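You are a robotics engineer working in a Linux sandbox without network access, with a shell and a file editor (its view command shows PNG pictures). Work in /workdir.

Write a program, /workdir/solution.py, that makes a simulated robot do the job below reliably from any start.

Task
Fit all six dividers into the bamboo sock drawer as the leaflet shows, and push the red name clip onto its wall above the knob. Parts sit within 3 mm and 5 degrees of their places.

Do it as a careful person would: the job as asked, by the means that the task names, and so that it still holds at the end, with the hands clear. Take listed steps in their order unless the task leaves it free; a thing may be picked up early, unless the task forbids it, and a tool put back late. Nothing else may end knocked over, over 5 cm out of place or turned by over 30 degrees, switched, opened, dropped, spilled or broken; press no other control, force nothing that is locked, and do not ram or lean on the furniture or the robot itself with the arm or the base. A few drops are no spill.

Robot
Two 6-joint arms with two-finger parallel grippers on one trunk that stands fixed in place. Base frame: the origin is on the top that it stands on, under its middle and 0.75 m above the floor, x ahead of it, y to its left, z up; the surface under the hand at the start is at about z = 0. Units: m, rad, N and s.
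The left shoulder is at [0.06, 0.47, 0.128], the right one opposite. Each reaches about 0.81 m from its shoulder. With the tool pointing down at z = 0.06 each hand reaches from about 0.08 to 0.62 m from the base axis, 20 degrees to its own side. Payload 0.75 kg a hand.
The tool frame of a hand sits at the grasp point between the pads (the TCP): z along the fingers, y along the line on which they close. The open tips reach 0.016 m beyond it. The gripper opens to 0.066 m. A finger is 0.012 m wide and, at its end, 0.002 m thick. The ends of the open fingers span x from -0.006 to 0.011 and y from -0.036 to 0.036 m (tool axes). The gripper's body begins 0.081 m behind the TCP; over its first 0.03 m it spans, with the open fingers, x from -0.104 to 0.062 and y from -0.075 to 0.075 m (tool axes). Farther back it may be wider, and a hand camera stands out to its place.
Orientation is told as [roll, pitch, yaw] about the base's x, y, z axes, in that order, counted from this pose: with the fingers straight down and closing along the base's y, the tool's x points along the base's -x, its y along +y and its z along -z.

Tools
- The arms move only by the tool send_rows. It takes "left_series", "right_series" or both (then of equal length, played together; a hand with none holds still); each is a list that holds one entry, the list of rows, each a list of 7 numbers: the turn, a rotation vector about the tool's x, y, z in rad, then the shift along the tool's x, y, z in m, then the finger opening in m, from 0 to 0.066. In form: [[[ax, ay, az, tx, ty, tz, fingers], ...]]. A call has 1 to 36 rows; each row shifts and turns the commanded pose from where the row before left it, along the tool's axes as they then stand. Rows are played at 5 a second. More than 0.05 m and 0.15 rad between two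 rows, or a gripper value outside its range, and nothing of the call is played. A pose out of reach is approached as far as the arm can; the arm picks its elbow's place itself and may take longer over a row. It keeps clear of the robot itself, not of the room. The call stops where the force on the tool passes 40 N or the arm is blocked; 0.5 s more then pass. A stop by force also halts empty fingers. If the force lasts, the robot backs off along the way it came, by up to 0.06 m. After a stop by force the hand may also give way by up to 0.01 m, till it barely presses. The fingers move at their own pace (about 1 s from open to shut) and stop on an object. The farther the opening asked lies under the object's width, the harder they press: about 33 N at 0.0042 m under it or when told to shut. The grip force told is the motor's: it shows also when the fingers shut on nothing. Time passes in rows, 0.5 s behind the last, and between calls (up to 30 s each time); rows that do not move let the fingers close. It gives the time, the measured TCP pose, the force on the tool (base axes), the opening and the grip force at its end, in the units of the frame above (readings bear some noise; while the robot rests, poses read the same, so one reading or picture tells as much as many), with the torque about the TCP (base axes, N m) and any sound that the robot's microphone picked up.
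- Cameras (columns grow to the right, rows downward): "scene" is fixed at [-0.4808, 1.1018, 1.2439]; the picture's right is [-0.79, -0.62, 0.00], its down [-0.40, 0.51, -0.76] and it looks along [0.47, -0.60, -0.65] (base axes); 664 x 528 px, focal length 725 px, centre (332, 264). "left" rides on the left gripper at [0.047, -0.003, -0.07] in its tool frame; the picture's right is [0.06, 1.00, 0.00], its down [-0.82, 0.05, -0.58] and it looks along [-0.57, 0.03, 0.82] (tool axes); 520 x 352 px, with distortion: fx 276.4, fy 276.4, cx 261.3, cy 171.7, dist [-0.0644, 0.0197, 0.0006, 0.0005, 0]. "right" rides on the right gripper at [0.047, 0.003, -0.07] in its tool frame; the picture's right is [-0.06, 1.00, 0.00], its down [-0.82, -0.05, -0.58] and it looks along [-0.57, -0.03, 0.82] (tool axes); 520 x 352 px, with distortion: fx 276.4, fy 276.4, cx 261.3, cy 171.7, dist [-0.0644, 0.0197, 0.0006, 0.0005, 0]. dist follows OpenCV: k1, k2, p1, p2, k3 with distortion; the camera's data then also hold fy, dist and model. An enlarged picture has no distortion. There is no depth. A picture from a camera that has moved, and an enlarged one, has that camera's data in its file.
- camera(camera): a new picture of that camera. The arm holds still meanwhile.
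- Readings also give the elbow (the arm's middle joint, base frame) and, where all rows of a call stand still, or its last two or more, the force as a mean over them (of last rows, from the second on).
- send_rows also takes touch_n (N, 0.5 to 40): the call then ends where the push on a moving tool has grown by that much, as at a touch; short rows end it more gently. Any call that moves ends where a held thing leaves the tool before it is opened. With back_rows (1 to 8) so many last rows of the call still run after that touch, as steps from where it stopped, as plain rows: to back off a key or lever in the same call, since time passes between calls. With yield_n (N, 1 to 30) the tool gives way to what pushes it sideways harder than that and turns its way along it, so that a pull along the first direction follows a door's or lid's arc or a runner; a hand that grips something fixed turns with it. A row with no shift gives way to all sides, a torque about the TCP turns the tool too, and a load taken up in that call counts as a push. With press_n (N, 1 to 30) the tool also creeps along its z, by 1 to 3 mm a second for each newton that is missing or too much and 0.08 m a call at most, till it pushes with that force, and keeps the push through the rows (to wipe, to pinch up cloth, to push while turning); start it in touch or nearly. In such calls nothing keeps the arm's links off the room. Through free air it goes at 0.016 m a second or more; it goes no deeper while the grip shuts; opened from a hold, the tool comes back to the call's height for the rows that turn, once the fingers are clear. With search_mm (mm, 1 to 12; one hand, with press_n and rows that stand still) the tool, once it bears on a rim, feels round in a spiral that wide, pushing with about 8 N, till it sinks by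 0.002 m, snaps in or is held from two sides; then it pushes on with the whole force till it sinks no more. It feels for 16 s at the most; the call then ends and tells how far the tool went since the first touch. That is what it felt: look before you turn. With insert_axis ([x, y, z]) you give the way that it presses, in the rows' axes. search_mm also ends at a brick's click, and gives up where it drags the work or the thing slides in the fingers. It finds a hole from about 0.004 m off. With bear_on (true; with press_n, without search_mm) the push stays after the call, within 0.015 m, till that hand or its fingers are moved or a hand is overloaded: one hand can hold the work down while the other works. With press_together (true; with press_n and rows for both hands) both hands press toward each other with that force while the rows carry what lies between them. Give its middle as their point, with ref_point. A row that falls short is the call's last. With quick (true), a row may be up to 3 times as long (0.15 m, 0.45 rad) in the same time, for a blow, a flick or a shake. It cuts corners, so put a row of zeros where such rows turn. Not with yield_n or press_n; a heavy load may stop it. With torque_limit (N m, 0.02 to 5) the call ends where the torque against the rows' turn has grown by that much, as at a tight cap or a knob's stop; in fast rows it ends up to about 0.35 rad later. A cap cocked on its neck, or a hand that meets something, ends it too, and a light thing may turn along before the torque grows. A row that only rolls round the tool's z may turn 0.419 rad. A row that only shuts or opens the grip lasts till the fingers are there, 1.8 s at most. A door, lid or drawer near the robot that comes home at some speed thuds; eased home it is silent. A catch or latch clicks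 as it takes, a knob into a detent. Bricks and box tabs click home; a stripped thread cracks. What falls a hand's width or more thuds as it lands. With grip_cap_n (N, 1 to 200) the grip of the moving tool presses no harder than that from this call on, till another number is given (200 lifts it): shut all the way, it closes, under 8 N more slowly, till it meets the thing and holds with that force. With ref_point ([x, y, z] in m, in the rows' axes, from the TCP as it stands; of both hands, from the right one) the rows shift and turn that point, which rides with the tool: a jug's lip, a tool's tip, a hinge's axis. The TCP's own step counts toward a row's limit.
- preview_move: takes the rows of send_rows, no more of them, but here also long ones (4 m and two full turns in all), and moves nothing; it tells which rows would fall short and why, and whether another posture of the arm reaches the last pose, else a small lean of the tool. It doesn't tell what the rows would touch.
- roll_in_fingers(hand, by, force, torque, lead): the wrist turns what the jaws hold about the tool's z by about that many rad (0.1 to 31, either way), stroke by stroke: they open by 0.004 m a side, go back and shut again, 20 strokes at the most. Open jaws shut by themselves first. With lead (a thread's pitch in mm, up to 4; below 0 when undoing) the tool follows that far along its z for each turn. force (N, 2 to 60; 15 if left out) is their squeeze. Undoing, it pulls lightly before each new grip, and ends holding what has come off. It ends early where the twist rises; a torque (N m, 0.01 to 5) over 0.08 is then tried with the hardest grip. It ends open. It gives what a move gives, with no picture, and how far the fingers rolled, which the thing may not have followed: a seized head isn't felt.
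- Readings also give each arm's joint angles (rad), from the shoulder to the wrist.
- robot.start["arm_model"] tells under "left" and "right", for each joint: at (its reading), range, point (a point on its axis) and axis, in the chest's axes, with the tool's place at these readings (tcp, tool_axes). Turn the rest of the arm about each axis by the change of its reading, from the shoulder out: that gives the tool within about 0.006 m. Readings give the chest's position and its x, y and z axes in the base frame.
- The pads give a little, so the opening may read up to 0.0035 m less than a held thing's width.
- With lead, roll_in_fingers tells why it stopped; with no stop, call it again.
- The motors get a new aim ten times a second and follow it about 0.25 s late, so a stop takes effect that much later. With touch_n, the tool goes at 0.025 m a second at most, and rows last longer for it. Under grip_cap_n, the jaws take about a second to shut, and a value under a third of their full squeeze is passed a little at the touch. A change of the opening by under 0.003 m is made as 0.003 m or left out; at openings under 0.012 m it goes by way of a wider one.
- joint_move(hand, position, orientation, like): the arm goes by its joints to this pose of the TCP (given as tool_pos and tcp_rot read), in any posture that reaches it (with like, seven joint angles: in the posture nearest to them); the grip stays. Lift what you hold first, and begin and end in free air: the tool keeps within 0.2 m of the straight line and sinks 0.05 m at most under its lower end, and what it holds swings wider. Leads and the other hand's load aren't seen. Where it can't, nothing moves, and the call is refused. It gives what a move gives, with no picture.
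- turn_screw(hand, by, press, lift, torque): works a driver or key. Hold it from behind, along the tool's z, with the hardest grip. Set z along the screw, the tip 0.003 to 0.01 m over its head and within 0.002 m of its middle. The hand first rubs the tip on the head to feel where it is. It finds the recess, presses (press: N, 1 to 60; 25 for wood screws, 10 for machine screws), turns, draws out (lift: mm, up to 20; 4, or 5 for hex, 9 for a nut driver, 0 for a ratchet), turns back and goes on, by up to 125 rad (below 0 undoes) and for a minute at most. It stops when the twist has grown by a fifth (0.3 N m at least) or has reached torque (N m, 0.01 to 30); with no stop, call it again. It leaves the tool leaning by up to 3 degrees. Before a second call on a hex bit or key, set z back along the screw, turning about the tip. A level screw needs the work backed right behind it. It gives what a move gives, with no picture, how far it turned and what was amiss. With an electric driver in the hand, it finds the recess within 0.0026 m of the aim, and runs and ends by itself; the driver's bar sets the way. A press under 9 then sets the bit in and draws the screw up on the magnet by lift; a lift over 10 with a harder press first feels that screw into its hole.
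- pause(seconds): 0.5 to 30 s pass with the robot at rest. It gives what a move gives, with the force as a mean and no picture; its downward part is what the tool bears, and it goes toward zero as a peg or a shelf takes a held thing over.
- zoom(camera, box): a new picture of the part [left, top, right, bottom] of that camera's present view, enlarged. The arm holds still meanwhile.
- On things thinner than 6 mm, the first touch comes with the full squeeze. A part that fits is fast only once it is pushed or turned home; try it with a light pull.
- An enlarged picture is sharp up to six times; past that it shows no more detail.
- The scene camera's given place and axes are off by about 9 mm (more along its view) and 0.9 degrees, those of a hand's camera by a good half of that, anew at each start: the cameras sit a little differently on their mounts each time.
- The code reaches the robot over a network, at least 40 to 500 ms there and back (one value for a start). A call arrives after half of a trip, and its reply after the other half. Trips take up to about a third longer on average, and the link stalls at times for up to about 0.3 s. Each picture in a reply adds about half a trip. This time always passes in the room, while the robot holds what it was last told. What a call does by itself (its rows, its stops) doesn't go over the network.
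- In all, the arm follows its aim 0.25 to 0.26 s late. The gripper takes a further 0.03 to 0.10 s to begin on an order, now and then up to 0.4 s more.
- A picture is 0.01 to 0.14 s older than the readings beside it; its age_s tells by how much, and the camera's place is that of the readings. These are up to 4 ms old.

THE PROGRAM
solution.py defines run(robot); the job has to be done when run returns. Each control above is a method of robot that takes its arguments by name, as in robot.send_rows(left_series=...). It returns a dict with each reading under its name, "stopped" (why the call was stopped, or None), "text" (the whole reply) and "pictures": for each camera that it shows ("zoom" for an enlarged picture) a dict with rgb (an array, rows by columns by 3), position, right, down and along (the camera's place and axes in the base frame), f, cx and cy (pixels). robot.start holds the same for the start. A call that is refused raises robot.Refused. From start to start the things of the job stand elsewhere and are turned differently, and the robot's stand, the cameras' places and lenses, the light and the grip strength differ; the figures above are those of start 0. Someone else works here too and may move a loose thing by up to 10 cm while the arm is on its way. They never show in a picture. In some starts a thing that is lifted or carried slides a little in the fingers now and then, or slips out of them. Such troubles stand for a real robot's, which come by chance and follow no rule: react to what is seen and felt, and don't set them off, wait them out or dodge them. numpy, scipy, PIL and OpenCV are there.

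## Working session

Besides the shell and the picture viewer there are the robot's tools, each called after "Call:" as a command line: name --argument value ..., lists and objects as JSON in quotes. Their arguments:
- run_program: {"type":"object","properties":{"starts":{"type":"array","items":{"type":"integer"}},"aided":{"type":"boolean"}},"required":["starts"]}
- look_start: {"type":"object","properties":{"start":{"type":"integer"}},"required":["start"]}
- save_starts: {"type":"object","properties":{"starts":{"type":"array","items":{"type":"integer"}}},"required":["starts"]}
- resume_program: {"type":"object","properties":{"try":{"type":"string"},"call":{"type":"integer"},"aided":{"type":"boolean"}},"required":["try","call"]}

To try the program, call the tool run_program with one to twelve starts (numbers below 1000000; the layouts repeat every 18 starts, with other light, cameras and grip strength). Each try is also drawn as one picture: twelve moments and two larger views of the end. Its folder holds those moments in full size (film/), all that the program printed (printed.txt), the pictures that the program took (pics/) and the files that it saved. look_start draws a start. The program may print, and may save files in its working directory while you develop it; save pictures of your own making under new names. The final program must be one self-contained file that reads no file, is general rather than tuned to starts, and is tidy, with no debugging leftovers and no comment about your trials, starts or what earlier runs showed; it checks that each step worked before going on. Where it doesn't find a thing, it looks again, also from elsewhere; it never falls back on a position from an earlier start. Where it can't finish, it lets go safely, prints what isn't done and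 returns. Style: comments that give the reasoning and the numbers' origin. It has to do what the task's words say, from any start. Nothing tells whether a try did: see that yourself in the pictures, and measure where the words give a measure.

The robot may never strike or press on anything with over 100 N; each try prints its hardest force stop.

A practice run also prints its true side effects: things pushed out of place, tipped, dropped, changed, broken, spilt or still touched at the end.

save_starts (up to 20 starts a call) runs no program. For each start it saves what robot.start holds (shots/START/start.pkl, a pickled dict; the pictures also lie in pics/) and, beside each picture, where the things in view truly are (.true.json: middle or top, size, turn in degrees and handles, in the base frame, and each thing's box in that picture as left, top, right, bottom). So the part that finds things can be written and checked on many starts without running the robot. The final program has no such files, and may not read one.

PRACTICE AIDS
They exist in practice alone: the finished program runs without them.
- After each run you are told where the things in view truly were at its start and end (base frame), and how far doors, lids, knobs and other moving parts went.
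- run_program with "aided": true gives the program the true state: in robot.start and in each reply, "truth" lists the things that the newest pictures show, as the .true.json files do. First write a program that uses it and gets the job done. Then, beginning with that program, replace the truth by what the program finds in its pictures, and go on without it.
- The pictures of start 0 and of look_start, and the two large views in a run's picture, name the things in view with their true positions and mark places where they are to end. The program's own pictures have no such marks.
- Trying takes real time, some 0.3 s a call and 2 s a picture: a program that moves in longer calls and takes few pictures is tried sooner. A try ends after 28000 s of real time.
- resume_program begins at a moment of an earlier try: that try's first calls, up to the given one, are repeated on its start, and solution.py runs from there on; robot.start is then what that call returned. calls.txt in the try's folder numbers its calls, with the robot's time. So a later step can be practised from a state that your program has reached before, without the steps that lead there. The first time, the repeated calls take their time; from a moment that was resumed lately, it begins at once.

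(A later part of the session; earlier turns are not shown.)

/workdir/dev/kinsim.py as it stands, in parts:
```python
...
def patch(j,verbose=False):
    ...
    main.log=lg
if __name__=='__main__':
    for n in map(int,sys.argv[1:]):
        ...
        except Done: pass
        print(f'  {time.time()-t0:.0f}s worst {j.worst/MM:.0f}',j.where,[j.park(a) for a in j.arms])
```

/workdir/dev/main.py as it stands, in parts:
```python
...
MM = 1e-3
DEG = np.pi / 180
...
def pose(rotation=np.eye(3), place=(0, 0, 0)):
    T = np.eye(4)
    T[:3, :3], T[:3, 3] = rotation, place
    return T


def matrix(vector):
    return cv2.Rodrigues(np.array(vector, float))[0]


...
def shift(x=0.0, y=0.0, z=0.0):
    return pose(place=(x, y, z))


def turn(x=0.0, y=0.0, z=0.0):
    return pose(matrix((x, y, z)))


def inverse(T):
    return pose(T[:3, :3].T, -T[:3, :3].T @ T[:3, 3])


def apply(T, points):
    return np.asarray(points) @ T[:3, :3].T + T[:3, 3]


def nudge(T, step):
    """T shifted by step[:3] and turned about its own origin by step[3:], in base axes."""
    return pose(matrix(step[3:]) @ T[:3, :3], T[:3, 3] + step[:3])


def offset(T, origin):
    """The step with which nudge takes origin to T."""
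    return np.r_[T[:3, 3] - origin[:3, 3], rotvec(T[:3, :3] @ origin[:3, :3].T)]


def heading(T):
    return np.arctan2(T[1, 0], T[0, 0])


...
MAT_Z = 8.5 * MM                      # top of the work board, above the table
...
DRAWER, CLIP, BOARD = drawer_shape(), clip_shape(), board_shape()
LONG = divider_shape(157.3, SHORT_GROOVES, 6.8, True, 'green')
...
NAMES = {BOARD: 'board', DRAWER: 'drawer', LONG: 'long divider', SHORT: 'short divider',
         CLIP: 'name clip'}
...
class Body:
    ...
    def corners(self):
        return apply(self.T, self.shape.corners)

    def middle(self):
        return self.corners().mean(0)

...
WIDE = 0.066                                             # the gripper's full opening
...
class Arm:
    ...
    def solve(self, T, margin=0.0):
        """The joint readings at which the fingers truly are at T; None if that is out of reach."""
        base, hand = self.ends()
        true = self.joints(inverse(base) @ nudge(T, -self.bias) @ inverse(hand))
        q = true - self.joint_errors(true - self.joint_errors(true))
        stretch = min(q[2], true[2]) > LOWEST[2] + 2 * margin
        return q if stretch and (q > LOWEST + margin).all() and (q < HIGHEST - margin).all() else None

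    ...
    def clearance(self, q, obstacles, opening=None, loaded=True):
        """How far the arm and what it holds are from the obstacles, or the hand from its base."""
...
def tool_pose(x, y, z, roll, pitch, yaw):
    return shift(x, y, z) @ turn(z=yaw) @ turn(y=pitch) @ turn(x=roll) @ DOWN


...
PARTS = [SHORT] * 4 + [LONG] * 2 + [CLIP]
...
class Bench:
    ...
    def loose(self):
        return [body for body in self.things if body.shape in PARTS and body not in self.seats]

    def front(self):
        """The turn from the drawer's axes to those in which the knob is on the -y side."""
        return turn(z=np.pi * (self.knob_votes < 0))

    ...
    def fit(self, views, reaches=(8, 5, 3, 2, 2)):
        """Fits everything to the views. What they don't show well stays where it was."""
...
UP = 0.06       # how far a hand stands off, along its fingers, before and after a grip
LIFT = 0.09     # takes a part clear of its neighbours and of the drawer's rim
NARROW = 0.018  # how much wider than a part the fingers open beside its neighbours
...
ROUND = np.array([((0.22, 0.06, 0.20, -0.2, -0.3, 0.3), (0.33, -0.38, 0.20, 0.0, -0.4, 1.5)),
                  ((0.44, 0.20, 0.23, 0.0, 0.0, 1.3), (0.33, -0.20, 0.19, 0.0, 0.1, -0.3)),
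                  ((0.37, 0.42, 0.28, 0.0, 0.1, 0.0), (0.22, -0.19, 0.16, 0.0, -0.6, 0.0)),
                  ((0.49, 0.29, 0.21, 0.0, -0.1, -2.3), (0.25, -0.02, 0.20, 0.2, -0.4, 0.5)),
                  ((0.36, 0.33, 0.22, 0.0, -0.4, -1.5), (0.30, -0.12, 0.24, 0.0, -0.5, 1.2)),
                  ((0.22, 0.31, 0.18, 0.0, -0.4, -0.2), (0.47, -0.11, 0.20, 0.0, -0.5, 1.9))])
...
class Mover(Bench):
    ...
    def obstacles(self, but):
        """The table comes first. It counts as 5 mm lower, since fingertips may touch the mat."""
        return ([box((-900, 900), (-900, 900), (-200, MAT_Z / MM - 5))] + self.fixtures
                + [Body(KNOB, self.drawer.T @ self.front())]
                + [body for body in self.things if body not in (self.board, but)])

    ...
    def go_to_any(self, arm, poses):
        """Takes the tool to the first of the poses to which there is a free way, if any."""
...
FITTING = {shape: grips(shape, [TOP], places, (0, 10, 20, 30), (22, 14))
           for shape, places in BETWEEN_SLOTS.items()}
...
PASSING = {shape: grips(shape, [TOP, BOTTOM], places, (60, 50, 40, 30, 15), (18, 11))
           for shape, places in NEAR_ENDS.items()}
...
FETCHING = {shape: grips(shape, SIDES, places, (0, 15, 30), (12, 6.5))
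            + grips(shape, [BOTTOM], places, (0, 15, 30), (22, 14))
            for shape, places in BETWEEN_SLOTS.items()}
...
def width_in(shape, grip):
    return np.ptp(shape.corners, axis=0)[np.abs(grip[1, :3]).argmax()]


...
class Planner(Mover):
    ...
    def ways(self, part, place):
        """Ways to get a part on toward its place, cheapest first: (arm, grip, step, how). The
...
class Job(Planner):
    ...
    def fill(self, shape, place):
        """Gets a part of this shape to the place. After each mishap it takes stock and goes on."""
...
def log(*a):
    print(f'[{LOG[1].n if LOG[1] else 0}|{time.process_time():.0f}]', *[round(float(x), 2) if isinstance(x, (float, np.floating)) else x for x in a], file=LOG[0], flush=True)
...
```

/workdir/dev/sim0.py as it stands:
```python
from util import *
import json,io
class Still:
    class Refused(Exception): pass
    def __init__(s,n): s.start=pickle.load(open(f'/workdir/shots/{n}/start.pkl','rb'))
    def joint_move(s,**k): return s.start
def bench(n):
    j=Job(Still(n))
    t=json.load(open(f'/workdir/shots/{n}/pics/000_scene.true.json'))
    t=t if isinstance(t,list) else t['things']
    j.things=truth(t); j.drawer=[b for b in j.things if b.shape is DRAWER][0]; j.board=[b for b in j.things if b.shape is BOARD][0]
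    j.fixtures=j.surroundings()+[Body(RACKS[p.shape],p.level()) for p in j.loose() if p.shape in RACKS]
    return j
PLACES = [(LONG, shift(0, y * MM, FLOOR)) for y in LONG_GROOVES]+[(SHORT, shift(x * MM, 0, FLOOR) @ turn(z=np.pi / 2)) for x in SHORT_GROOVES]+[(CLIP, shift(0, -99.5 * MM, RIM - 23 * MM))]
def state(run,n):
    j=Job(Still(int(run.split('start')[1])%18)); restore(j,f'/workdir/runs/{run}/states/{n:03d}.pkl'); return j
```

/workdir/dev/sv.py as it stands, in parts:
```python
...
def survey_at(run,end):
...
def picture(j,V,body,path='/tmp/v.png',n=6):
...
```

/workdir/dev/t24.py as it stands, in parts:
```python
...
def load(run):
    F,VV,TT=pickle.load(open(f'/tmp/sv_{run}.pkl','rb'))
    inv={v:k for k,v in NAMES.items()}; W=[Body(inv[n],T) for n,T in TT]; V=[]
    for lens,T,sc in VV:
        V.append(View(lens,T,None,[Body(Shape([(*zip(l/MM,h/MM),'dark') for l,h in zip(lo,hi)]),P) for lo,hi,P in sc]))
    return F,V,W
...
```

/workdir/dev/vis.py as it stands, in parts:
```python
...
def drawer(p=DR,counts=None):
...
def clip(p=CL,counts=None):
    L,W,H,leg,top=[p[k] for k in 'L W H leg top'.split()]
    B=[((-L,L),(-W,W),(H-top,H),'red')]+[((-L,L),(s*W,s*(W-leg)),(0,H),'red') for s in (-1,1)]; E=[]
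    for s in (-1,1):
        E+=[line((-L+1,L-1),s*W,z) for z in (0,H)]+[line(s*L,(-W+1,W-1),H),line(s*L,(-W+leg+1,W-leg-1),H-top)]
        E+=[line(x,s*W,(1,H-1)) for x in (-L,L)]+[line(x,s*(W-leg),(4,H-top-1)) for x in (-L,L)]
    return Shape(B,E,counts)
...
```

```bash
cd /workdir && grep "==\|TROUBLE\|add \|stock\|moved" runs/019_start15/log.txt | cut -c1-170 | head -24; echo; grep "==\|TROUBLE\|add \|stock\|moved" runs/020_start5/log.txt | cut -c1-170 | head -20; ls runs/020_start5/states; cd dev; python3 - <<'E'
from sv import *
import re
ends=[int(l[1:l.index('|')]) for l in open('/workdir/runs/020_start5/log.txt') if 'stock' in l]
j,V=survey_at('020_start5',ends[1]); j.fit(V)
b=[b for b in j.loose() if b.shape is LONG][0]
print(apply(inverse(j.drawer.T@j.front()),b.corners())/MM)
picture(j,V,b)
E
```

```text
[38|5] add short divider 0.98 [ 347.3 -265.1   37.5] [-1.4 -0.  -0.3]
[38|5] add short divider 0.93 [ 346.5 -173.6   37.5] [ 1.  -0.  -0.3]
[38|5] add short divider 0.93 [ 347.6 -129.4   37.5] [-0.3 -0.  -0.2]
[38|6] add short divider 0.93 [ 346.7 -219.1   37.5] [-0.  -0.  -0.2]
[38|6] add long divider 0.0 None None
[38|6] add name clip 0.83 [385.  404.5  21.5] [-0. -0. 10.]
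[38|23] stock [0.84, 0.97, 0.9, 0.88, 0.87, 0.89, 0.79]
[38|26] add long divider 0.78 [478.  135.5  49.4] [-0.5 -0.7 93.6]
[38|69] add long divider 0.8 [390.1 348.1  21.5] [  -0.4 -126.7  127.4]
[38|70] == long divider left takes [x120 z29 dir [  0 100   0] cl z c+] pass [x-123 z51 dir [ 34   0 -93] cl y c-]
[47|71] TROUBLE it slipped out of the left hand
[88|77] stock [0.88, 0.97, 0.9, 0.9, 0.83, 0.88, 0.77, 0.81, 0.82]
[88|78] == long divider left takes [x65 z29 dir [-25  96   0] cl z c-] pass [x-123 z51 dir [ 34   0 -93] cl y c-]
[99|80] == long divider left has [x64 z29 dir [-25  96   0] cl z c-] pass [x-123 z51 dir [ 34   0 -93] cl y c-]
[118|84] == long divider right has [x-123 z51 dir [ 34   0 -93] cl y c-] fit 
[157|102] == short divider right takes [x-89 z51 dir [ 86   0 -50] cl y c+] pass [x0 z52 dir [   0    0 -100] cl y c-]
[167|103] == short divider right has [x-89 z50 dir [ 86   0 -50] cl y c+] pass [x0 z52 dir [   0    0 -100] cl y c-]
[188|108] == short divider left has [x-1 z51 dir [ -1   0 -99] cl y c-] fit 
[218|126] == short divider right takes [x-89 z51 dir [ 86   0 -50] cl y c+] pass [x0 z52 dir [   0    0 -100] cl y c-]
[229|127] == short divider right has [x-89 z51 dir [ 86   0 -49] cl y c+] pass [x0 z52 dir [   0    0 -100] cl y c-]
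[251|132] == short divider left has [x0 z49 dir [  0   0 -99] cl y c-] fit 
[299|157] == short divider right takes [x-89 z51 dir [ 86   0 -50] cl y c+] pass [x0 z52 dir [   0    0 -100] cl y c-]
[308|158] == short divider right has [x-89 z51 dir [ 86   0 -50] cl y c+] pass [x0 z52 dir [   0    0 -100] cl y c-]
[331|163] == short divider left has [x-1 z51 dir [  0   0 -99] cl y c-] fit 

[38|6] add short divider 0.95 [ 350.4 -151.8   37.5] [  0.   -2.9 179.8]
[38|6] add short divider 0.94 [351.9 -63.3  37.5] [  0.    1.  179.8]
[38|6] add short divider 0.9 [ 351.4 -107.9   37.5] [-0.   0.  -0.2]
[38|6] add short divider 0.89 [ 351.3 -198.    37.5] [  0.    0.3 179.8]
[38|7] add long divider 0.9 [393.2 441.5  37.5] [ -0.   -0.1 179.9]
[38|7] add long divider 0.0 None None
[38|7] add name clip 0.87 [426.9 477.9  21.5] [  0.   -0.  -12.3]
[38|40] stock [0.81, 0.98, 0.92, 0.92, 0.9, 0.95, 0.83, 0.74]
[38|96] add long divider 0.81 [480.5 172.7  53.8] [-65.9  66.6 -52.8]
[38|105] add name clip 0.8 [427.9 479.1  21.1] [  6.5  -3.5 -12.6]
[38|107] == long divider left takes [x0 z52 dir [   0    0 -100] cl y c+] fit 
[51|108] == long divider left has [x1 z52 dir [  0   0 -99] cl y c+] fit 
[83|125] TROUBLE no hand gets at it
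[122|131] stock [0.87, 0.97, 0.91, 0.92, 0.91, 0.94, 0.87, 0.74, 0.83]
[122|132] TROUBLE no hand gets at it
[161|138] stock [0.86, 0.97, 0.92, 0.91, 0.92, 0.95, 0.85, 0.79, 0.8]
[161|139] TROUBLE no hand gets at it
[202|145] stock [0.86, 0.96, 0.93, 0.92, 0.91, 0.95, 0.84, 0.79, 0.84]
[202|146] TROUBLE no hand gets at it
[243|152] stock [0.87, 0.97, 0.9, 0.92, 0.9, 0.95, 0.86, 0.78, 0.83]
038.pkl
051.pkl
083.pkl
084.pkl
123.pkl
164.pkl
205.pkl
244.pkl
283.pkl
320.pkl
[[-162.16   26.28   78.56]
 [-163.78   84.26   78.86]
 [-163.15   26.28   73.66]
 [-164.77   84.26   73.95]
 [ 146.14   35.22   16.59]
 [ 144.52   93.19   16.89]
 [ 145.16   35.22   11.69]
 [ 143.54   93.19   11.98]]
```

View /tmp/v.png

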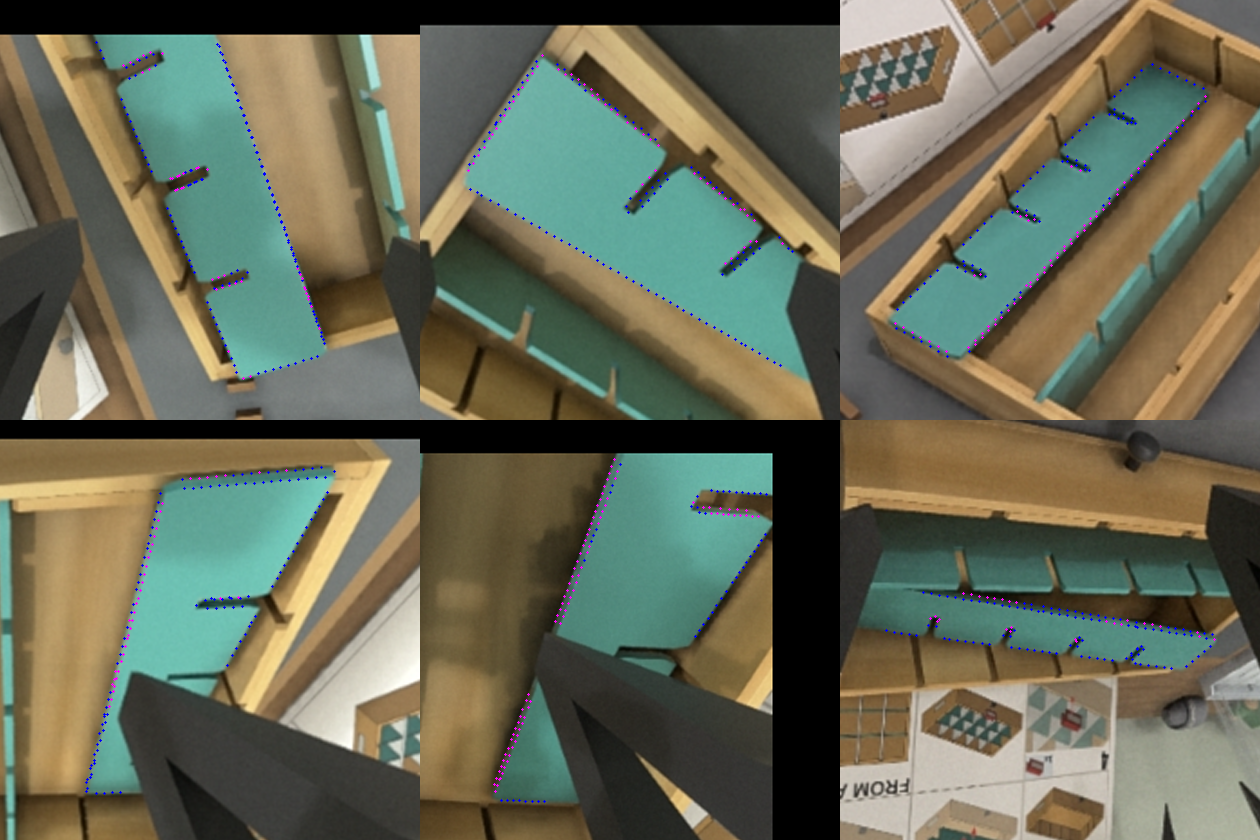

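```bash
cd /workdir/dev; python3 - <<'E'
from sim0 import *
import glob,re
for r in sorted(glob.glob('/workdir/runs/01[2-9]_*')):
    try: L=rec.load(r)
    except Exception: continue
    for i,e in enumerate(L):
        st=e[3].get('stopped')
        if st and 'left the tool' in st:
            side='left' if 'left hand' in st else 'right'; k=i-1
            while k>0 and (side+'_grip_force' not in L[k][3] or L[k][3][side+'_grip_force']>10): k-=1
            g=L[k+1][3]
            print(r[14:],i,'gripped at',k+1,st[:18],'of',len(e[2][side+'_series'][0]),'dt %.1f'%(e[3]['time']-g['time']),'w',g[side+'_grip_width'],e[3][side+'_grip_width'],'F',g[side+'_grip_force'],'moved',(np.array(e[3][side+'_tool_pos'])-g[side+'_tool_pos'])/MM,[l[:60] for l in e[3]['text'].splitlines() if 'sound' in l or 'thud' in l])
E
python3 -c "import mujoco" 2>&1 | tail -1; which gcc cc
```

```text
013_start15 96 gripped at 95 stopped in row 8 ( of 14 dt 2.0 w 0.0042 0.0 F 32.9 moved [-1.2 -1.1 62.8] []
013_start5 47 gripped at 45 stopped in row 27  of 30 dt 10.4 w 0.004 0.0 F 33.2 moved [  64.4 -225.9   74.9] []
014_start22 158 gripped at 157 stopped in row 10  of 14 dt 3.4 w 0.004 0.0 F 30.4 moved [ 0.8  1.3 80.3] []
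016_start36 409 gripped at 408 stopped in row 8 ( of 14 dt 2.1 w 0.0039 0.0 F 33.3 moved [ 0.3 -2.9 63.7] []
016_start36 461 gripped at 460 stopped in row 13  of 14 dt 3.3 w 0.0569 0.0132 F 32.2 moved [ 2.3 -3.2 90. ] []
016_start41 177 gripped at 176 stopped in row 8 ( of 14 dt 2.8 w 0.0038 0.0 F 33.5 moved [-0.5  3.1 63. ] []
016_start41 372 gripped at 371 stopped in row 7 ( of 14 dt 2.6 w 0.0038 0.0 F 33.1 moved [-0.4  1.5 54.1] []
016_start52 49 gripped at 48 stopped in row 13  of 14 dt 3.7 w 0.0043 0.0 F 32.6 moved [ 0.8  1.1 89.3] []
019_start15 47 gripped at 46 stopped in row 13  of 14 dt 3.0 w 0.0571 0.0275 F 32.9 moved [-1.  -0.8 91. ] []which: no gcc in (/usr/local/sbin:/usr/local/bin:/usr/sbin:/usr/bin:/sbin:/bin)
which: no cc in (/usr/local/sbin:/usr/local/bin:/usr/sbin:/usr/bin:/sbin:/bin)
```

```bash
cd /workdir/dev; cat > drop.py <<'E'
"""Offline: where a dropped part comes to rest (penalty contacts), and whether the planner copes."""
from kinsim import *
def simple(b):
    s=b.shape
    if s is DRAWER:
        B=[((-165,-105,0),(165,105,12))]+[((-165,y,0),(165,y+11,72)) for y in(-105,94)]+[((x,-105,0),(x+11,105,72)) for x in(-165,154)]
        return [(b.T,np.array(l)*MM,np.array(h)*MM) for l,h in B]
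    if s in PARTS: return [(b.T,s.low.min(0),s.high.max(0))]
    return [(b.T,l,h) for l,h in zip(s.low,s.high)]
def settle(j,part,rng,kick=1.0):
    s=part.shape; r=2.5*MM; half=np.array([s.half_length,s.half_width,s.height/2])
    g=[np.linspace(-h+r,h-r,max(int(2*(h-r)/.004)+1,1)) if h>r+1e-4 else [0] for h in half]
    P=np.array(list(itertools.product(*g)))
    boxes=[x for b in j.obstacles(part)[1:] for x in simple(b)]
    m=.05; I=m/3*(np.sum(half**2)-half**2); R=part.T[:3,:3].copy(); x=part.middle(); v=rng.normal(0,.02,3)*kick; w=rng.normal(0,.6,3)*kick; dt=4e-4; calm=0
    for it in range(5000):
        p=P@R.T+x
        if it%10==0:
            act=[]
            for T,l,h in boxes:
                L=(p-T[:3,3])@T[:3,:3]; i=np.flatnonzero((np.maximum(l-L,L-h).max(1)<.011))
                if len(i): act.append((T,l,h,i))
        i=np.flatnonzero(p[:,2]<MAT_Z+r); C=[(p[i],np.tile([0,0,1.],(len(i),1)),MAT_Z+r-p[i,2])] if len(i) else []
        for T,l,h,i in act:
            L=(p[i]-T[:3,3])@T[:3,:3]; d=L-np.clip(L,l,h); n=np.linalg.norm(d,axis=1); k=(n<r)&(n>0)
            if k.any(): C.append((p[i][k],d[k]/n[k,None]@T[:3,:3].T,r-n[k]))
        F=np.array([0,0,-9.8*m]); M=np.zeros(3)
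        for q,n,pen in C:
            a=q-x; u=v+np.cross(w,a); un=(u*n).sum(1); fn=np.maximum(40000*pen-22*un,0)/len(q); ut=u-un[:,None]*n; sp=np.linalg.norm(ut,axis=1)+1e-9
            f=fn[:,None]*n-ut*(np.minimum(.5*fn,15*sp/len(q))/sp)[:,None]; F=F+f.sum(0); M+=np.cross(a,f).sum(0)
        v=v+F/m*dt; w=w+R@((R.T@M)/I)*dt; x=x+v*dt; R=matrix(w*dt)@R
        calm=calm+1 if np.linalg.norm(v)<.02 and np.linalg.norm(w)<.5 else 0
        if calm>150: break
    part.T=pose(R,x)@shift(z=-half[2])
def case(seed):
    rng=np.random.default_rng(seed); j=bench(seed%18); places=list(j.places()); stage=rng.integers(7)
    def nxt(shape): return min((b for b in j.loose() if b.shape is shape),key=lambda b:np.linalg.norm(b.middle()-j.drawer.middle()))
    for shape,place in places[:stage]:
        b=nxt(shape); j.seats[b]=place; b.T=j.drawer.T@place
    part=nxt(places[stage][0]); kind='lift' if rng.random()<.5 else 'carry'
    f=f'/tmp/drop/{seed}.pkl'
    if os.path.exists(f): part.T=pickle.load(open(f,'rb'))
    else:
        if kind=='lift': part.T=shift(*rng.normal(0,.003,2),rng.uniform(.03,.09))@part.T@turn(*rng.normal(0,.03,3))
        else:
            a=shift(z=.1)@part.T; b=shift(z=.085 if part.shape is not CLIP else .05)@j.drawer.T@places[stage][1]; t=min(rng.uniform(.2,1.2),1); part.T=nudge(a,t*offset(b,a))
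        settle(j,part,rng); pickle.dump(part.T,open(f,'wb'))
    return j,part,places[stage:],kind
import os,contextlib; os.makedirs('/tmp/drop',exist_ok=True)
if __name__=='__main__':
  for seed in map(int,sys.argv[1:]):
    j,part,places,kind=case(seed); patch(j); t0=time.time(); rng=np.random.default_rng(seed)
    c=apply(inverse(j.drawer.T),part.corners())/MM
    print(seed,kind,NAMES[part.shape][:5],7-len(places),'mid',c.mean(0).round().astype(int),'z',int(c[:,2].min()),int(c[:,2].max()),'up',part.T[2,:3].round(1),end=' : ')
    [j.go_to_any(a,[tool_pose(*p)]) for pair in ROUND[-2:] for a,p in sorted(zip(j.arms,pair),key=lambda e:-abs(e[1][1]))]
    try:
        for shape,place in places:
            j.fill(shape,place)
            if part in j.seats: break
            settle(j,part,rng,0)
    except Done: pass
    print('OK' if part in j.seats else 'FAIL',f'{time.time()-t0:.0f}s',flush=True)
E
(timeout 560 python3 drop.py $(seq 0 39) > /tmp/a0 2>&1 &  timeout 560 python3 drop.py $(seq 40 79) > /tmp/a1 2>&1; wait); cat /tmp/a0 /tmp/a1 | tr '\n' '~' | sed 's/~[a-z][^~]*~/ /g' | tr '~' '\n' | cut -c1-150
```

```text
0 lift short 5 mid [394 -49   9] z 0 18 up [-0.   1.  -0.2] : r0/90> l63/0; OK 4s
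1 carry short 3 mid [ 56 139  52] z -1 105 up [-0.4 -0.8  0.4] : r0/90> l63/0; OK 3s
2 lift short 5 mid [380 116   2] z 0 4 up [-0.  1. -0.] : r0/90> l63/0; OK 4s
3 lift short 5 mid [  23 -349   14] z 11 16 up [ 0. -1. -0.] : r0/90> l63/0; OK 3s
4 carry short 5 mid [-126    9   75] z 71 77 up [ 0. -1.  0.] :    no hand gets at it FAIL 1s
5 carry short 4 mid [ 75 -31  73] z 69 77 up [-0. -1.  0.] : r68/90> l0/0; OK 3s
6 lift short 3 mid [243 -59  14] z 11 16 up [ 0. -1. -0.] : r0/90> l63/0; OK 3s
7 carry name  6 mid [  0 -57  21] z 11 30 up [-0. -1.  0.] :    no hand gets at it FAIL 0s
8 carry short 5 mid [ 115 -193   18] z -1 37 up [ 0.  -0.8  0.6] : l65/10; OK 2s
9 lift short 2 mid [-176 -148   14] z 11 17 up [0. 1. 0.] : r89/60> l0/0; r89/60> l0/0; r89/60> l0/0;    no hand gets at it FAIL 14s
10 lift short 5 mid [ 56 314  14] z 11 16 up [ 0. -1. -0.] : r0/90> l63/0; OK 3s
11 lift long  0 mid [ 164 -134   38] z 11 63 up [-0.   0.5  0.9] : l62/0; OK 2s
12 carry short 4 mid [ 82 182   8] z 0 17 up [ 0.  -1.  -0.2] : r0/90> l63/0; OK 3s
13 carry name  6 mid [  -9 -179    9] z 0 18 up [ 0. -1. -0.] : l0/90> l0/90> l0/90> l0/90> l0/90> l0/90> l0/90> l0/90> l0/90> l0/90> l0/90> l0/90> l0
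14 lift long  1 mid [ -13 -323   14] z 0 28 up [-0.  -1.  -0.2] : l3/90> r121/60> l0/0; OK 5s
15 carry name  6 mid [-130  -50   25] z 11 37 up [ 0.  0. -1.] :    no hand gets at it FAIL 0s
16 lift short 3 mid [161 200  14] z 11 16 up [ 0. -1. -0.] : r0/90> l63/0; OK 3s
17 lift short 5 mid [420 -22  10] z 0 19 up [ 0.   1.  -0.3] : r0/90> l63/0; OK 4s
18 carry name  6 mid [-192  -69    9] z 0 18 up [0. 1. 0.] :    no hand gets at it FAIL 0s
19 carry short 4 mid [136 209  14] z 11 16 up [-0. -1. -0.] : r0/90> l63/0; OK 3s
20 lift name  6 mid [-408  -38    9] z 0 18 up [0. 1. 0.] : l0/135> r5/30; OK 3s
21 carry short 2 mid [-109  -18   73] z 69 77 up [-0. -1. -0.] : l0/90> r65/10; OK 4s
22 lift short 5 mid [-117  417   10] z 0 20 up [ 0.   1.  -0.2] : r0/90> l63/0; OK 3s
23 carry long  0 mid [-215  -19   11] z 0 22 up [ 0.   1.  -0.3] : l120/90> r125/30; OK 4s
24 lift short 2 mid [237 -57  14] z 11 16 up [0. 1. 0.] : r89/60> l0/0; r0/90> l63/0; OK 9s
25 lift short 3 mid [ -23 -205   14] z 11 16 up [-0. -1. -0.] : r0/90> l63/0; OK 3s
26 lift name  6 mid [-26 374   9] z 0 18 up [ 0. -1.  0.] : l0/105> l0/90> l0/90> l0/90> l0/90> l0/90> l0/90> l0/90> l0/90> l0/90> l0/90> l0/90> l0/90
27 lift long  0 mid [178 144  14] z 11 17 up [ 0. -1. -0.] : l0/0; l62/90> r123/20; OK 7s
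28 carry short 4 mid [60  9 73] z 69 77 up [0. 1. 0.] : l0/90> r65/10; OK 5s
29 carry name  6 mid [  99 -161    9] z 0 18 up [-0.  1. -0.] : l0/45> l0/0; OK 3s
30 lift long  0 mid [-112 -153   14] z 11 17 up [ 0.  1. -0.] : l120/90> r121/60> l0/0; OK 5s
31 lift short 3 mid [ 79 260  14] z 11 16 up [-0.  1.  0.] : r89/60> l0/0; r0/90> l63/0; OK 8s
32 carry name  6 mid [  24 -243    9] z 0 18 up [-0.  1. -0.] : l0/90> l0/90> l0/90> l0/90> l0/90> l0/90> l0/90> l0/90> l0/90> l0/90> l0/90> l0/90> l0
33 carry name  6 mid [   6 -103   85] z 71 98 up [0. 0. 1.] : l0/0; OK 1s
34 carry long  0 mid [ -86 -125   73] z 57 87 up [ 0.1 -1.  -0. ] : l0/90> r123/20; OK 7s
35 lift long  0 mid [-222   42   14] z 11 16 up [-0. -1.  0.] : l0/0; l120/90> r5/30; OK 7s
36 lift short 2 mid [236 -55  14] z 11 16 up [0. 1. 0.] : r89/60> l0/0; r0/90> l63/0; OK 7s
37 carry long  1 mid [-174 -190    9] z 0 18 up [-0. -1. -0.] : l0/90> r64/10; OK 4s
38 lift long  1 mid [-262  -77   14] z 11 16 up [-0.  1. -0.] : l0/90> r120/0; OK 5s
39 carry name  6 mid [-65 177   9] z 0 18 up [-0.  1.  0.] :    no hand gets at it FAIL 0s
40 carry short 3 mid [ 2  9 73] z 69 77 up [ 0. -1.  0.] : l0/90> r66/20; OK 4s
41 carry short 4 mid [238 -71  14] z 11 16 up [-0.  1. -0.] : r0/90> l63/0; OK 3s
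42 lift long  0 mid [-197  -13   11] z 0 22 up [ 0.   1.  -0.2] : l123/90> r67/30; OK 5s
43 lift short 3 mid [ -25 -244   14] z 11 16 up [0. 1. 0.] : r3/20; r0/90> l63/0; OK 7s
44 lift short 4 mid [ 130 -334   14] z 11 16 up [-0.  1.  0.] : r66/20; r0/90> l63/0; OK 6s
45 carry name  6 mid [  0 -65  21] z 11 30 up [-0.  1. -0.] :    no hand gets at it FAIL 0s
46 lift short 3 mid [ 35 227  14] z 11 16 up [-0. -1. -0.] : r0/90> l63/0; OK 3s
47 carry long  0 mid [ 71 -34  55] z 11 99 up [ 0.2 -1.  -0.1] : r67/90> l0/0; OK 3s
48 carry long  0 mid [-22 -64  63] z 10 115 up [-0.3  0.9  0.2] : r67/90> l0/0; OK 4s
49 carry long  0 mid [ -29 -123   66] z -1 133 up [ 0.4  0.9 -0.2] : r121/120> l0/0; OK 3s
50 carry short 5 mid [-96  65  74] z 69 78 up [ 0. -1. -0.] : l3/90> r89/60> l0/0; OK 4s
51 lift short 2 mid [ 256 -108   14] z 11 16 up [-0.  1. -0.] : r89/60> l0/0; r0/90> l63/0; OK 7s
52 carry name  6 mid [ -67 -157    9] z 0 18 up [-0.  1. -0.] : l0/45> l0/0; OK 3s
53 carry short 5 mid [253 -16  14] z 11 17 up [-0.  1.  0.] : r0/90> l63/0; OK 4s
54 carry short 2 mid [107 -37  74] z 69 77 up [-0. -1.  0.] : r5/90> l63/0; OK 3s
55 carry name  6 mid [-135 -218    9] z 0 18 up [0. 1. 0.] : l0/90> l0/90> l0/90> l0/90> l0/90> l0/90> l0/90> l0/90> l0/90> l0/90> l0/90> l0/90> l0/90
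56 lift short 2 mid [225  58  14] z 11 16 up [0. 1. 0.] : r89/60> l0/0; r5/90> l63/0; OK 7s
57 lift long  0 mid [ -1 227  14] z 11 16 up [-0. -1.  0.] : l0/0; l0/90> r121/60> l0/0; OK 8s
58 carry short 3 mid [-15 188   2] z 0 4 up [-0.  1.  0.] : r0/90> l63/0; OK 3s
59 carry short 5 mid [290 -88  18] z 0 34 up [-0.   0.9  0.5] : r65/30; OK 2s
60 lift long  1 mid [-250  -14   14] z 11 16 up [-0.  1. -0.] : l0/90> r125/30; OK 5s
61 carry short 2 mid [-118  -21   73] z 69 77 up [-0. -1. -0.] : l63/90> r63/0; OK 5s
62 carry short 3 mid [-52  -6  73] z 69 77 up [-0. -1. -0.] : l63/90> r66/20; OK 4s
63 carry short 3 mid [-108 -150    2] z 0 4 up [-0. -1.  0.] : r66/90> l0/0; OK 2s
64 carry short 3 mid [ 30 161   9] z 0 18 up [ 0.  -1.  -0.2] : r65/30; r65/10;    no hand gets at it FAIL 7s
65 carry long  1 mid [121 -46  74] z 71 77 up [ 0. -1.  0.] : l62/90> r121/60> l0/0; OK 7s
66 carry name  6 mid [-146 -255    9] z 0 18 up [ 0. -1.  0.] : l0/45> l0/0; OK 3s
67 lift short 5 mid [134 357  10] z 0 21 up [-0.   1.  -0.3] : r0/90> l63/0; OK 4s
68 carry short 3 mid [-3 23 73] z 69 77 up [ 0. -1. -0.] : l0/90> r66/20; OK 5s
69 carry long  0 mid [  2 -51  44] z 11 77 up [ 0.2  1.  -0. ] : l0/0; r125/90>    there is no free way for the right arm FAIL 6s
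70 carry short 4 mid [ 86 142  52] z -1 104 up [-0.4 -0.8  0.3] : r0/90> l63/0; OK 3s
71 carry name  6 mid [ -1 -55  21] z 11 30 up [0. 1. 0.] :    no hand gets at it FAIL 0s
72 lift name  6 mid [-361   -1    9] z 0 18 up [-0.  1. -0.] : l0/135> r5/30; OK 3s
73 lift short 5 mid [165 254  14] z 11 16 up [ 0. -1. -0.] : r0/90> l63/0; OK 3s
74 carry long  1 mid [-25  37  47] z 11 82 up [-0.2 -1.   0. ] : l62/90> r5/30; OK 4s
75 lift short 4 mid [  18 -314   14] z 11 16 up [-0. -1.  0.] : r0/90> l63/0; OK 3s
76 carry short 3 mid [-9 24 73] z 69 77 up [ 0. -1. -0.] : r68/90> l0/0; OK 3s
77 carry long  0 mid [-124    1   65] z 11 118 up [-0.3 -0.9  0.1] : l0/90> r125/30; OK 6s
78 carry short 5 mid [188 -30  19] z -1 38 up [ 0.  -0.8  0.6] : l96/40> r89/60> l0/0; OK 5s
79 lift long  0 mid [-29 288  14] z 11 16 up [ 0. -1.  0.] : l0/0; l0/90> r121/60> l0/0; OK 9s
```

```bash
cd /workdir/dev; cat > why.py <<'E'
from drop import *
import collections
for seed in map(int,sys.argv[1:]):
    j,part,places,kind=case(seed); patch(j); main.log=lambda *a:None
    try:
        with contextlib.redirect_stdout(io.StringIO()):
            for shape,place in places:
                j.fill(shape,place)
                if part in j.seats: break
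    except Done: pass
    print(seed,NAMES[part.shape],'at',part.middle(),'x',part.T[:3,0],'drawer',j.drawer.T[:2,3],heading(j.drawer.T)/DEG); print(apply(inverse(j.drawer.T),part.corners()[[0,1,4,5]]).ravel()/MM)
    c=collections.Counter(); obs=j.obstacles(part); best={}
    for (cost,grip),arm in itertools.product(FITTING[shape]+PASSING[shape]+FETCHING[shape],j.arms):
        tool=part.T@inverse(grip)
        if tool[2,2]>=-.4: continue
        qs=[arm.solve(P,.03) for P in (tool,tool@shift(z=-UP),shift(z=LIFT)@tool)]
        if any(q is None for q in qs): c[arm.side,'ik',tuple(q is None for q in qs)]+=1; continue
        o=min(width_in(shape,grip)+NARROW,WIDE)
        g,k,i=min((arm.clearance(q,[b],f,False)-sp*MM,k,i) for k,(q,f,sp) in enumerate(zip(qs,(o,WIDE,o),(0,8,8))) for i,b in enumerate(obs))
        key=arm.side,NAMES.get(obs[i].shape,i) if g<0 else 'ok',k; c[key]+=1; best[key]=max(best.get(key,-99),round(g/MM,1))
    print([(k,v,best.get(k)) for k,v in c.items()],len(j.ways(part,place)))
E
python3 why.py 4 9 64 18 39 69
```

```text
4 short divider at [0.47 0.11 0.08] x [-0.36 -0.93  0.  ] drawer [0.35 0.15] 164.0
[-105.89  -90.62   76.8  -163.64  -85.3    77.01  -87.99  103.56   76.99 -145.74  108.88   77.21]
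[(('left', 'ik', (False, False, True)), 4, None), (('right', 'ik', (True, True, True)), 40, None), (('left', 'ik', (False, True, True)), 8, None), (('left', 'drawer', 0), 20, -0.6), (('left', 'ik', (True, True, True)), 12, None), (('right', 'drawer', 0), 4, -0.5)] 0
9 short divider at [ 0.34 -0.06  0.02] x [1.   0.03 0.  ] drawer [0.36 0.17] 45.0
[-227.08  -59.84   11.98 -266.64 -102.26   12.    -84.46 -192.82   11.98 -124.01 -235.24   12.  ]
[(('left', 'ik', (True, True, True)), 24, None), (('right', 'drawer', 0), 16, -2.8), (('left', 'ik', (False, False, True)), 6, None), (('right', 'ik', (False, True, False)), 4, None), (('left', 'drawer', 0), 4, -21.1), (('right', 10, 0), 16, -0.3), (('left', 'ik', (False, True, True)), 2, None), (('right', 'ik', (False, True, True)), 4, None), (('left', 10, 0), 8, -0.7), (('right', 'ik', (True, True, True)), 4, None)] 0
64 short divider at [ 0.36 -0.07  0.02] x [ 0.98 -0.19  0.  ] drawer [0.37 0.1 ] -173.0
[130.98 157.65  18.35 113.87 104.04   4.31 -54.79 216.91  18.54 -71.91 163.3    4.5 ]
[(('left', 'ik', (False, False, True)), 4, None), (('right', 'drawer', 0), 24, -14.1), (('left', 'ik', (True, True, True)), 20, None), (('right', 'ik', (False, True, False)), 6, None), (('left', 'drawer', 0), 20, -14.1), (('right', 'ik', (False, True, True)), 6, None), (('right', 'ik', (True, True, True)), 8, None)] 0
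18 name clip at [0.34 0.3  0.02] x [-0.44 -0.9   0.  ] drawer [0.41 0.11] -90.0
[-207.58  -46.84   -0.01 -219.01  -70.19   -0.01 -164.47  -67.94   -0.01 -175.9   -91.29   -0.01]
[(('left', 'ik', (True, True, True)), 13, None), (('right', 'ik', (True, True, True)), 22, None), (('left', 'ik', (False, True, True)), 1, None), (('left', 'drawer', 1), 2, -33.1), (('left', 'drawer', 0), 3, -18.1), (('left', 'long divider', 0), 1, -25.9), (('left', 'ik', (True, False, True)), 1, None), (('left', 'ik', (True, False, False)), 1, None)] 0
39 name clip at [0.33 0.31 0.02] x [ 0.76 -0.65 -0.  ] drawer [0.37 0.13] -7.0
[-77.64 200.69  -0.01 -92.02 179.03  -0.01 -37.65 174.14  -0.01 -52.04 152.48  -0.01]
[(('left', 'drawer', 1), 3, -33.1), (('right', 'ik', (True, True, True)), 22, None), (('left', 'drawer', 0), 6, -6.0), (('left', 0, 0), 2, -7.7), (('left', 8, 0), 11, -2.9)] 0
69 long divider at [0.4  0.14 0.05] x [-0.02 -0.98  0.19] drawer [0.45 0.15] -86.0
[-148.08   -7.64   11.57 -153.38  -65.4    11.55  159.26  -35.89   72.53  153.96  -93.64   72.51]
[(('left', 'drawer', 0), 53, -5.0), (('right', 'ik', (True, True, True)), 64, None), (('left', 'long divider', 0), 3, -19.6), (('left', 'ik', (False, True, True)), 8, None), (('left', 'ik', (True, True, True)), 4, None), (('right', 'drawer', 0), 4, -5.0)] 0
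```

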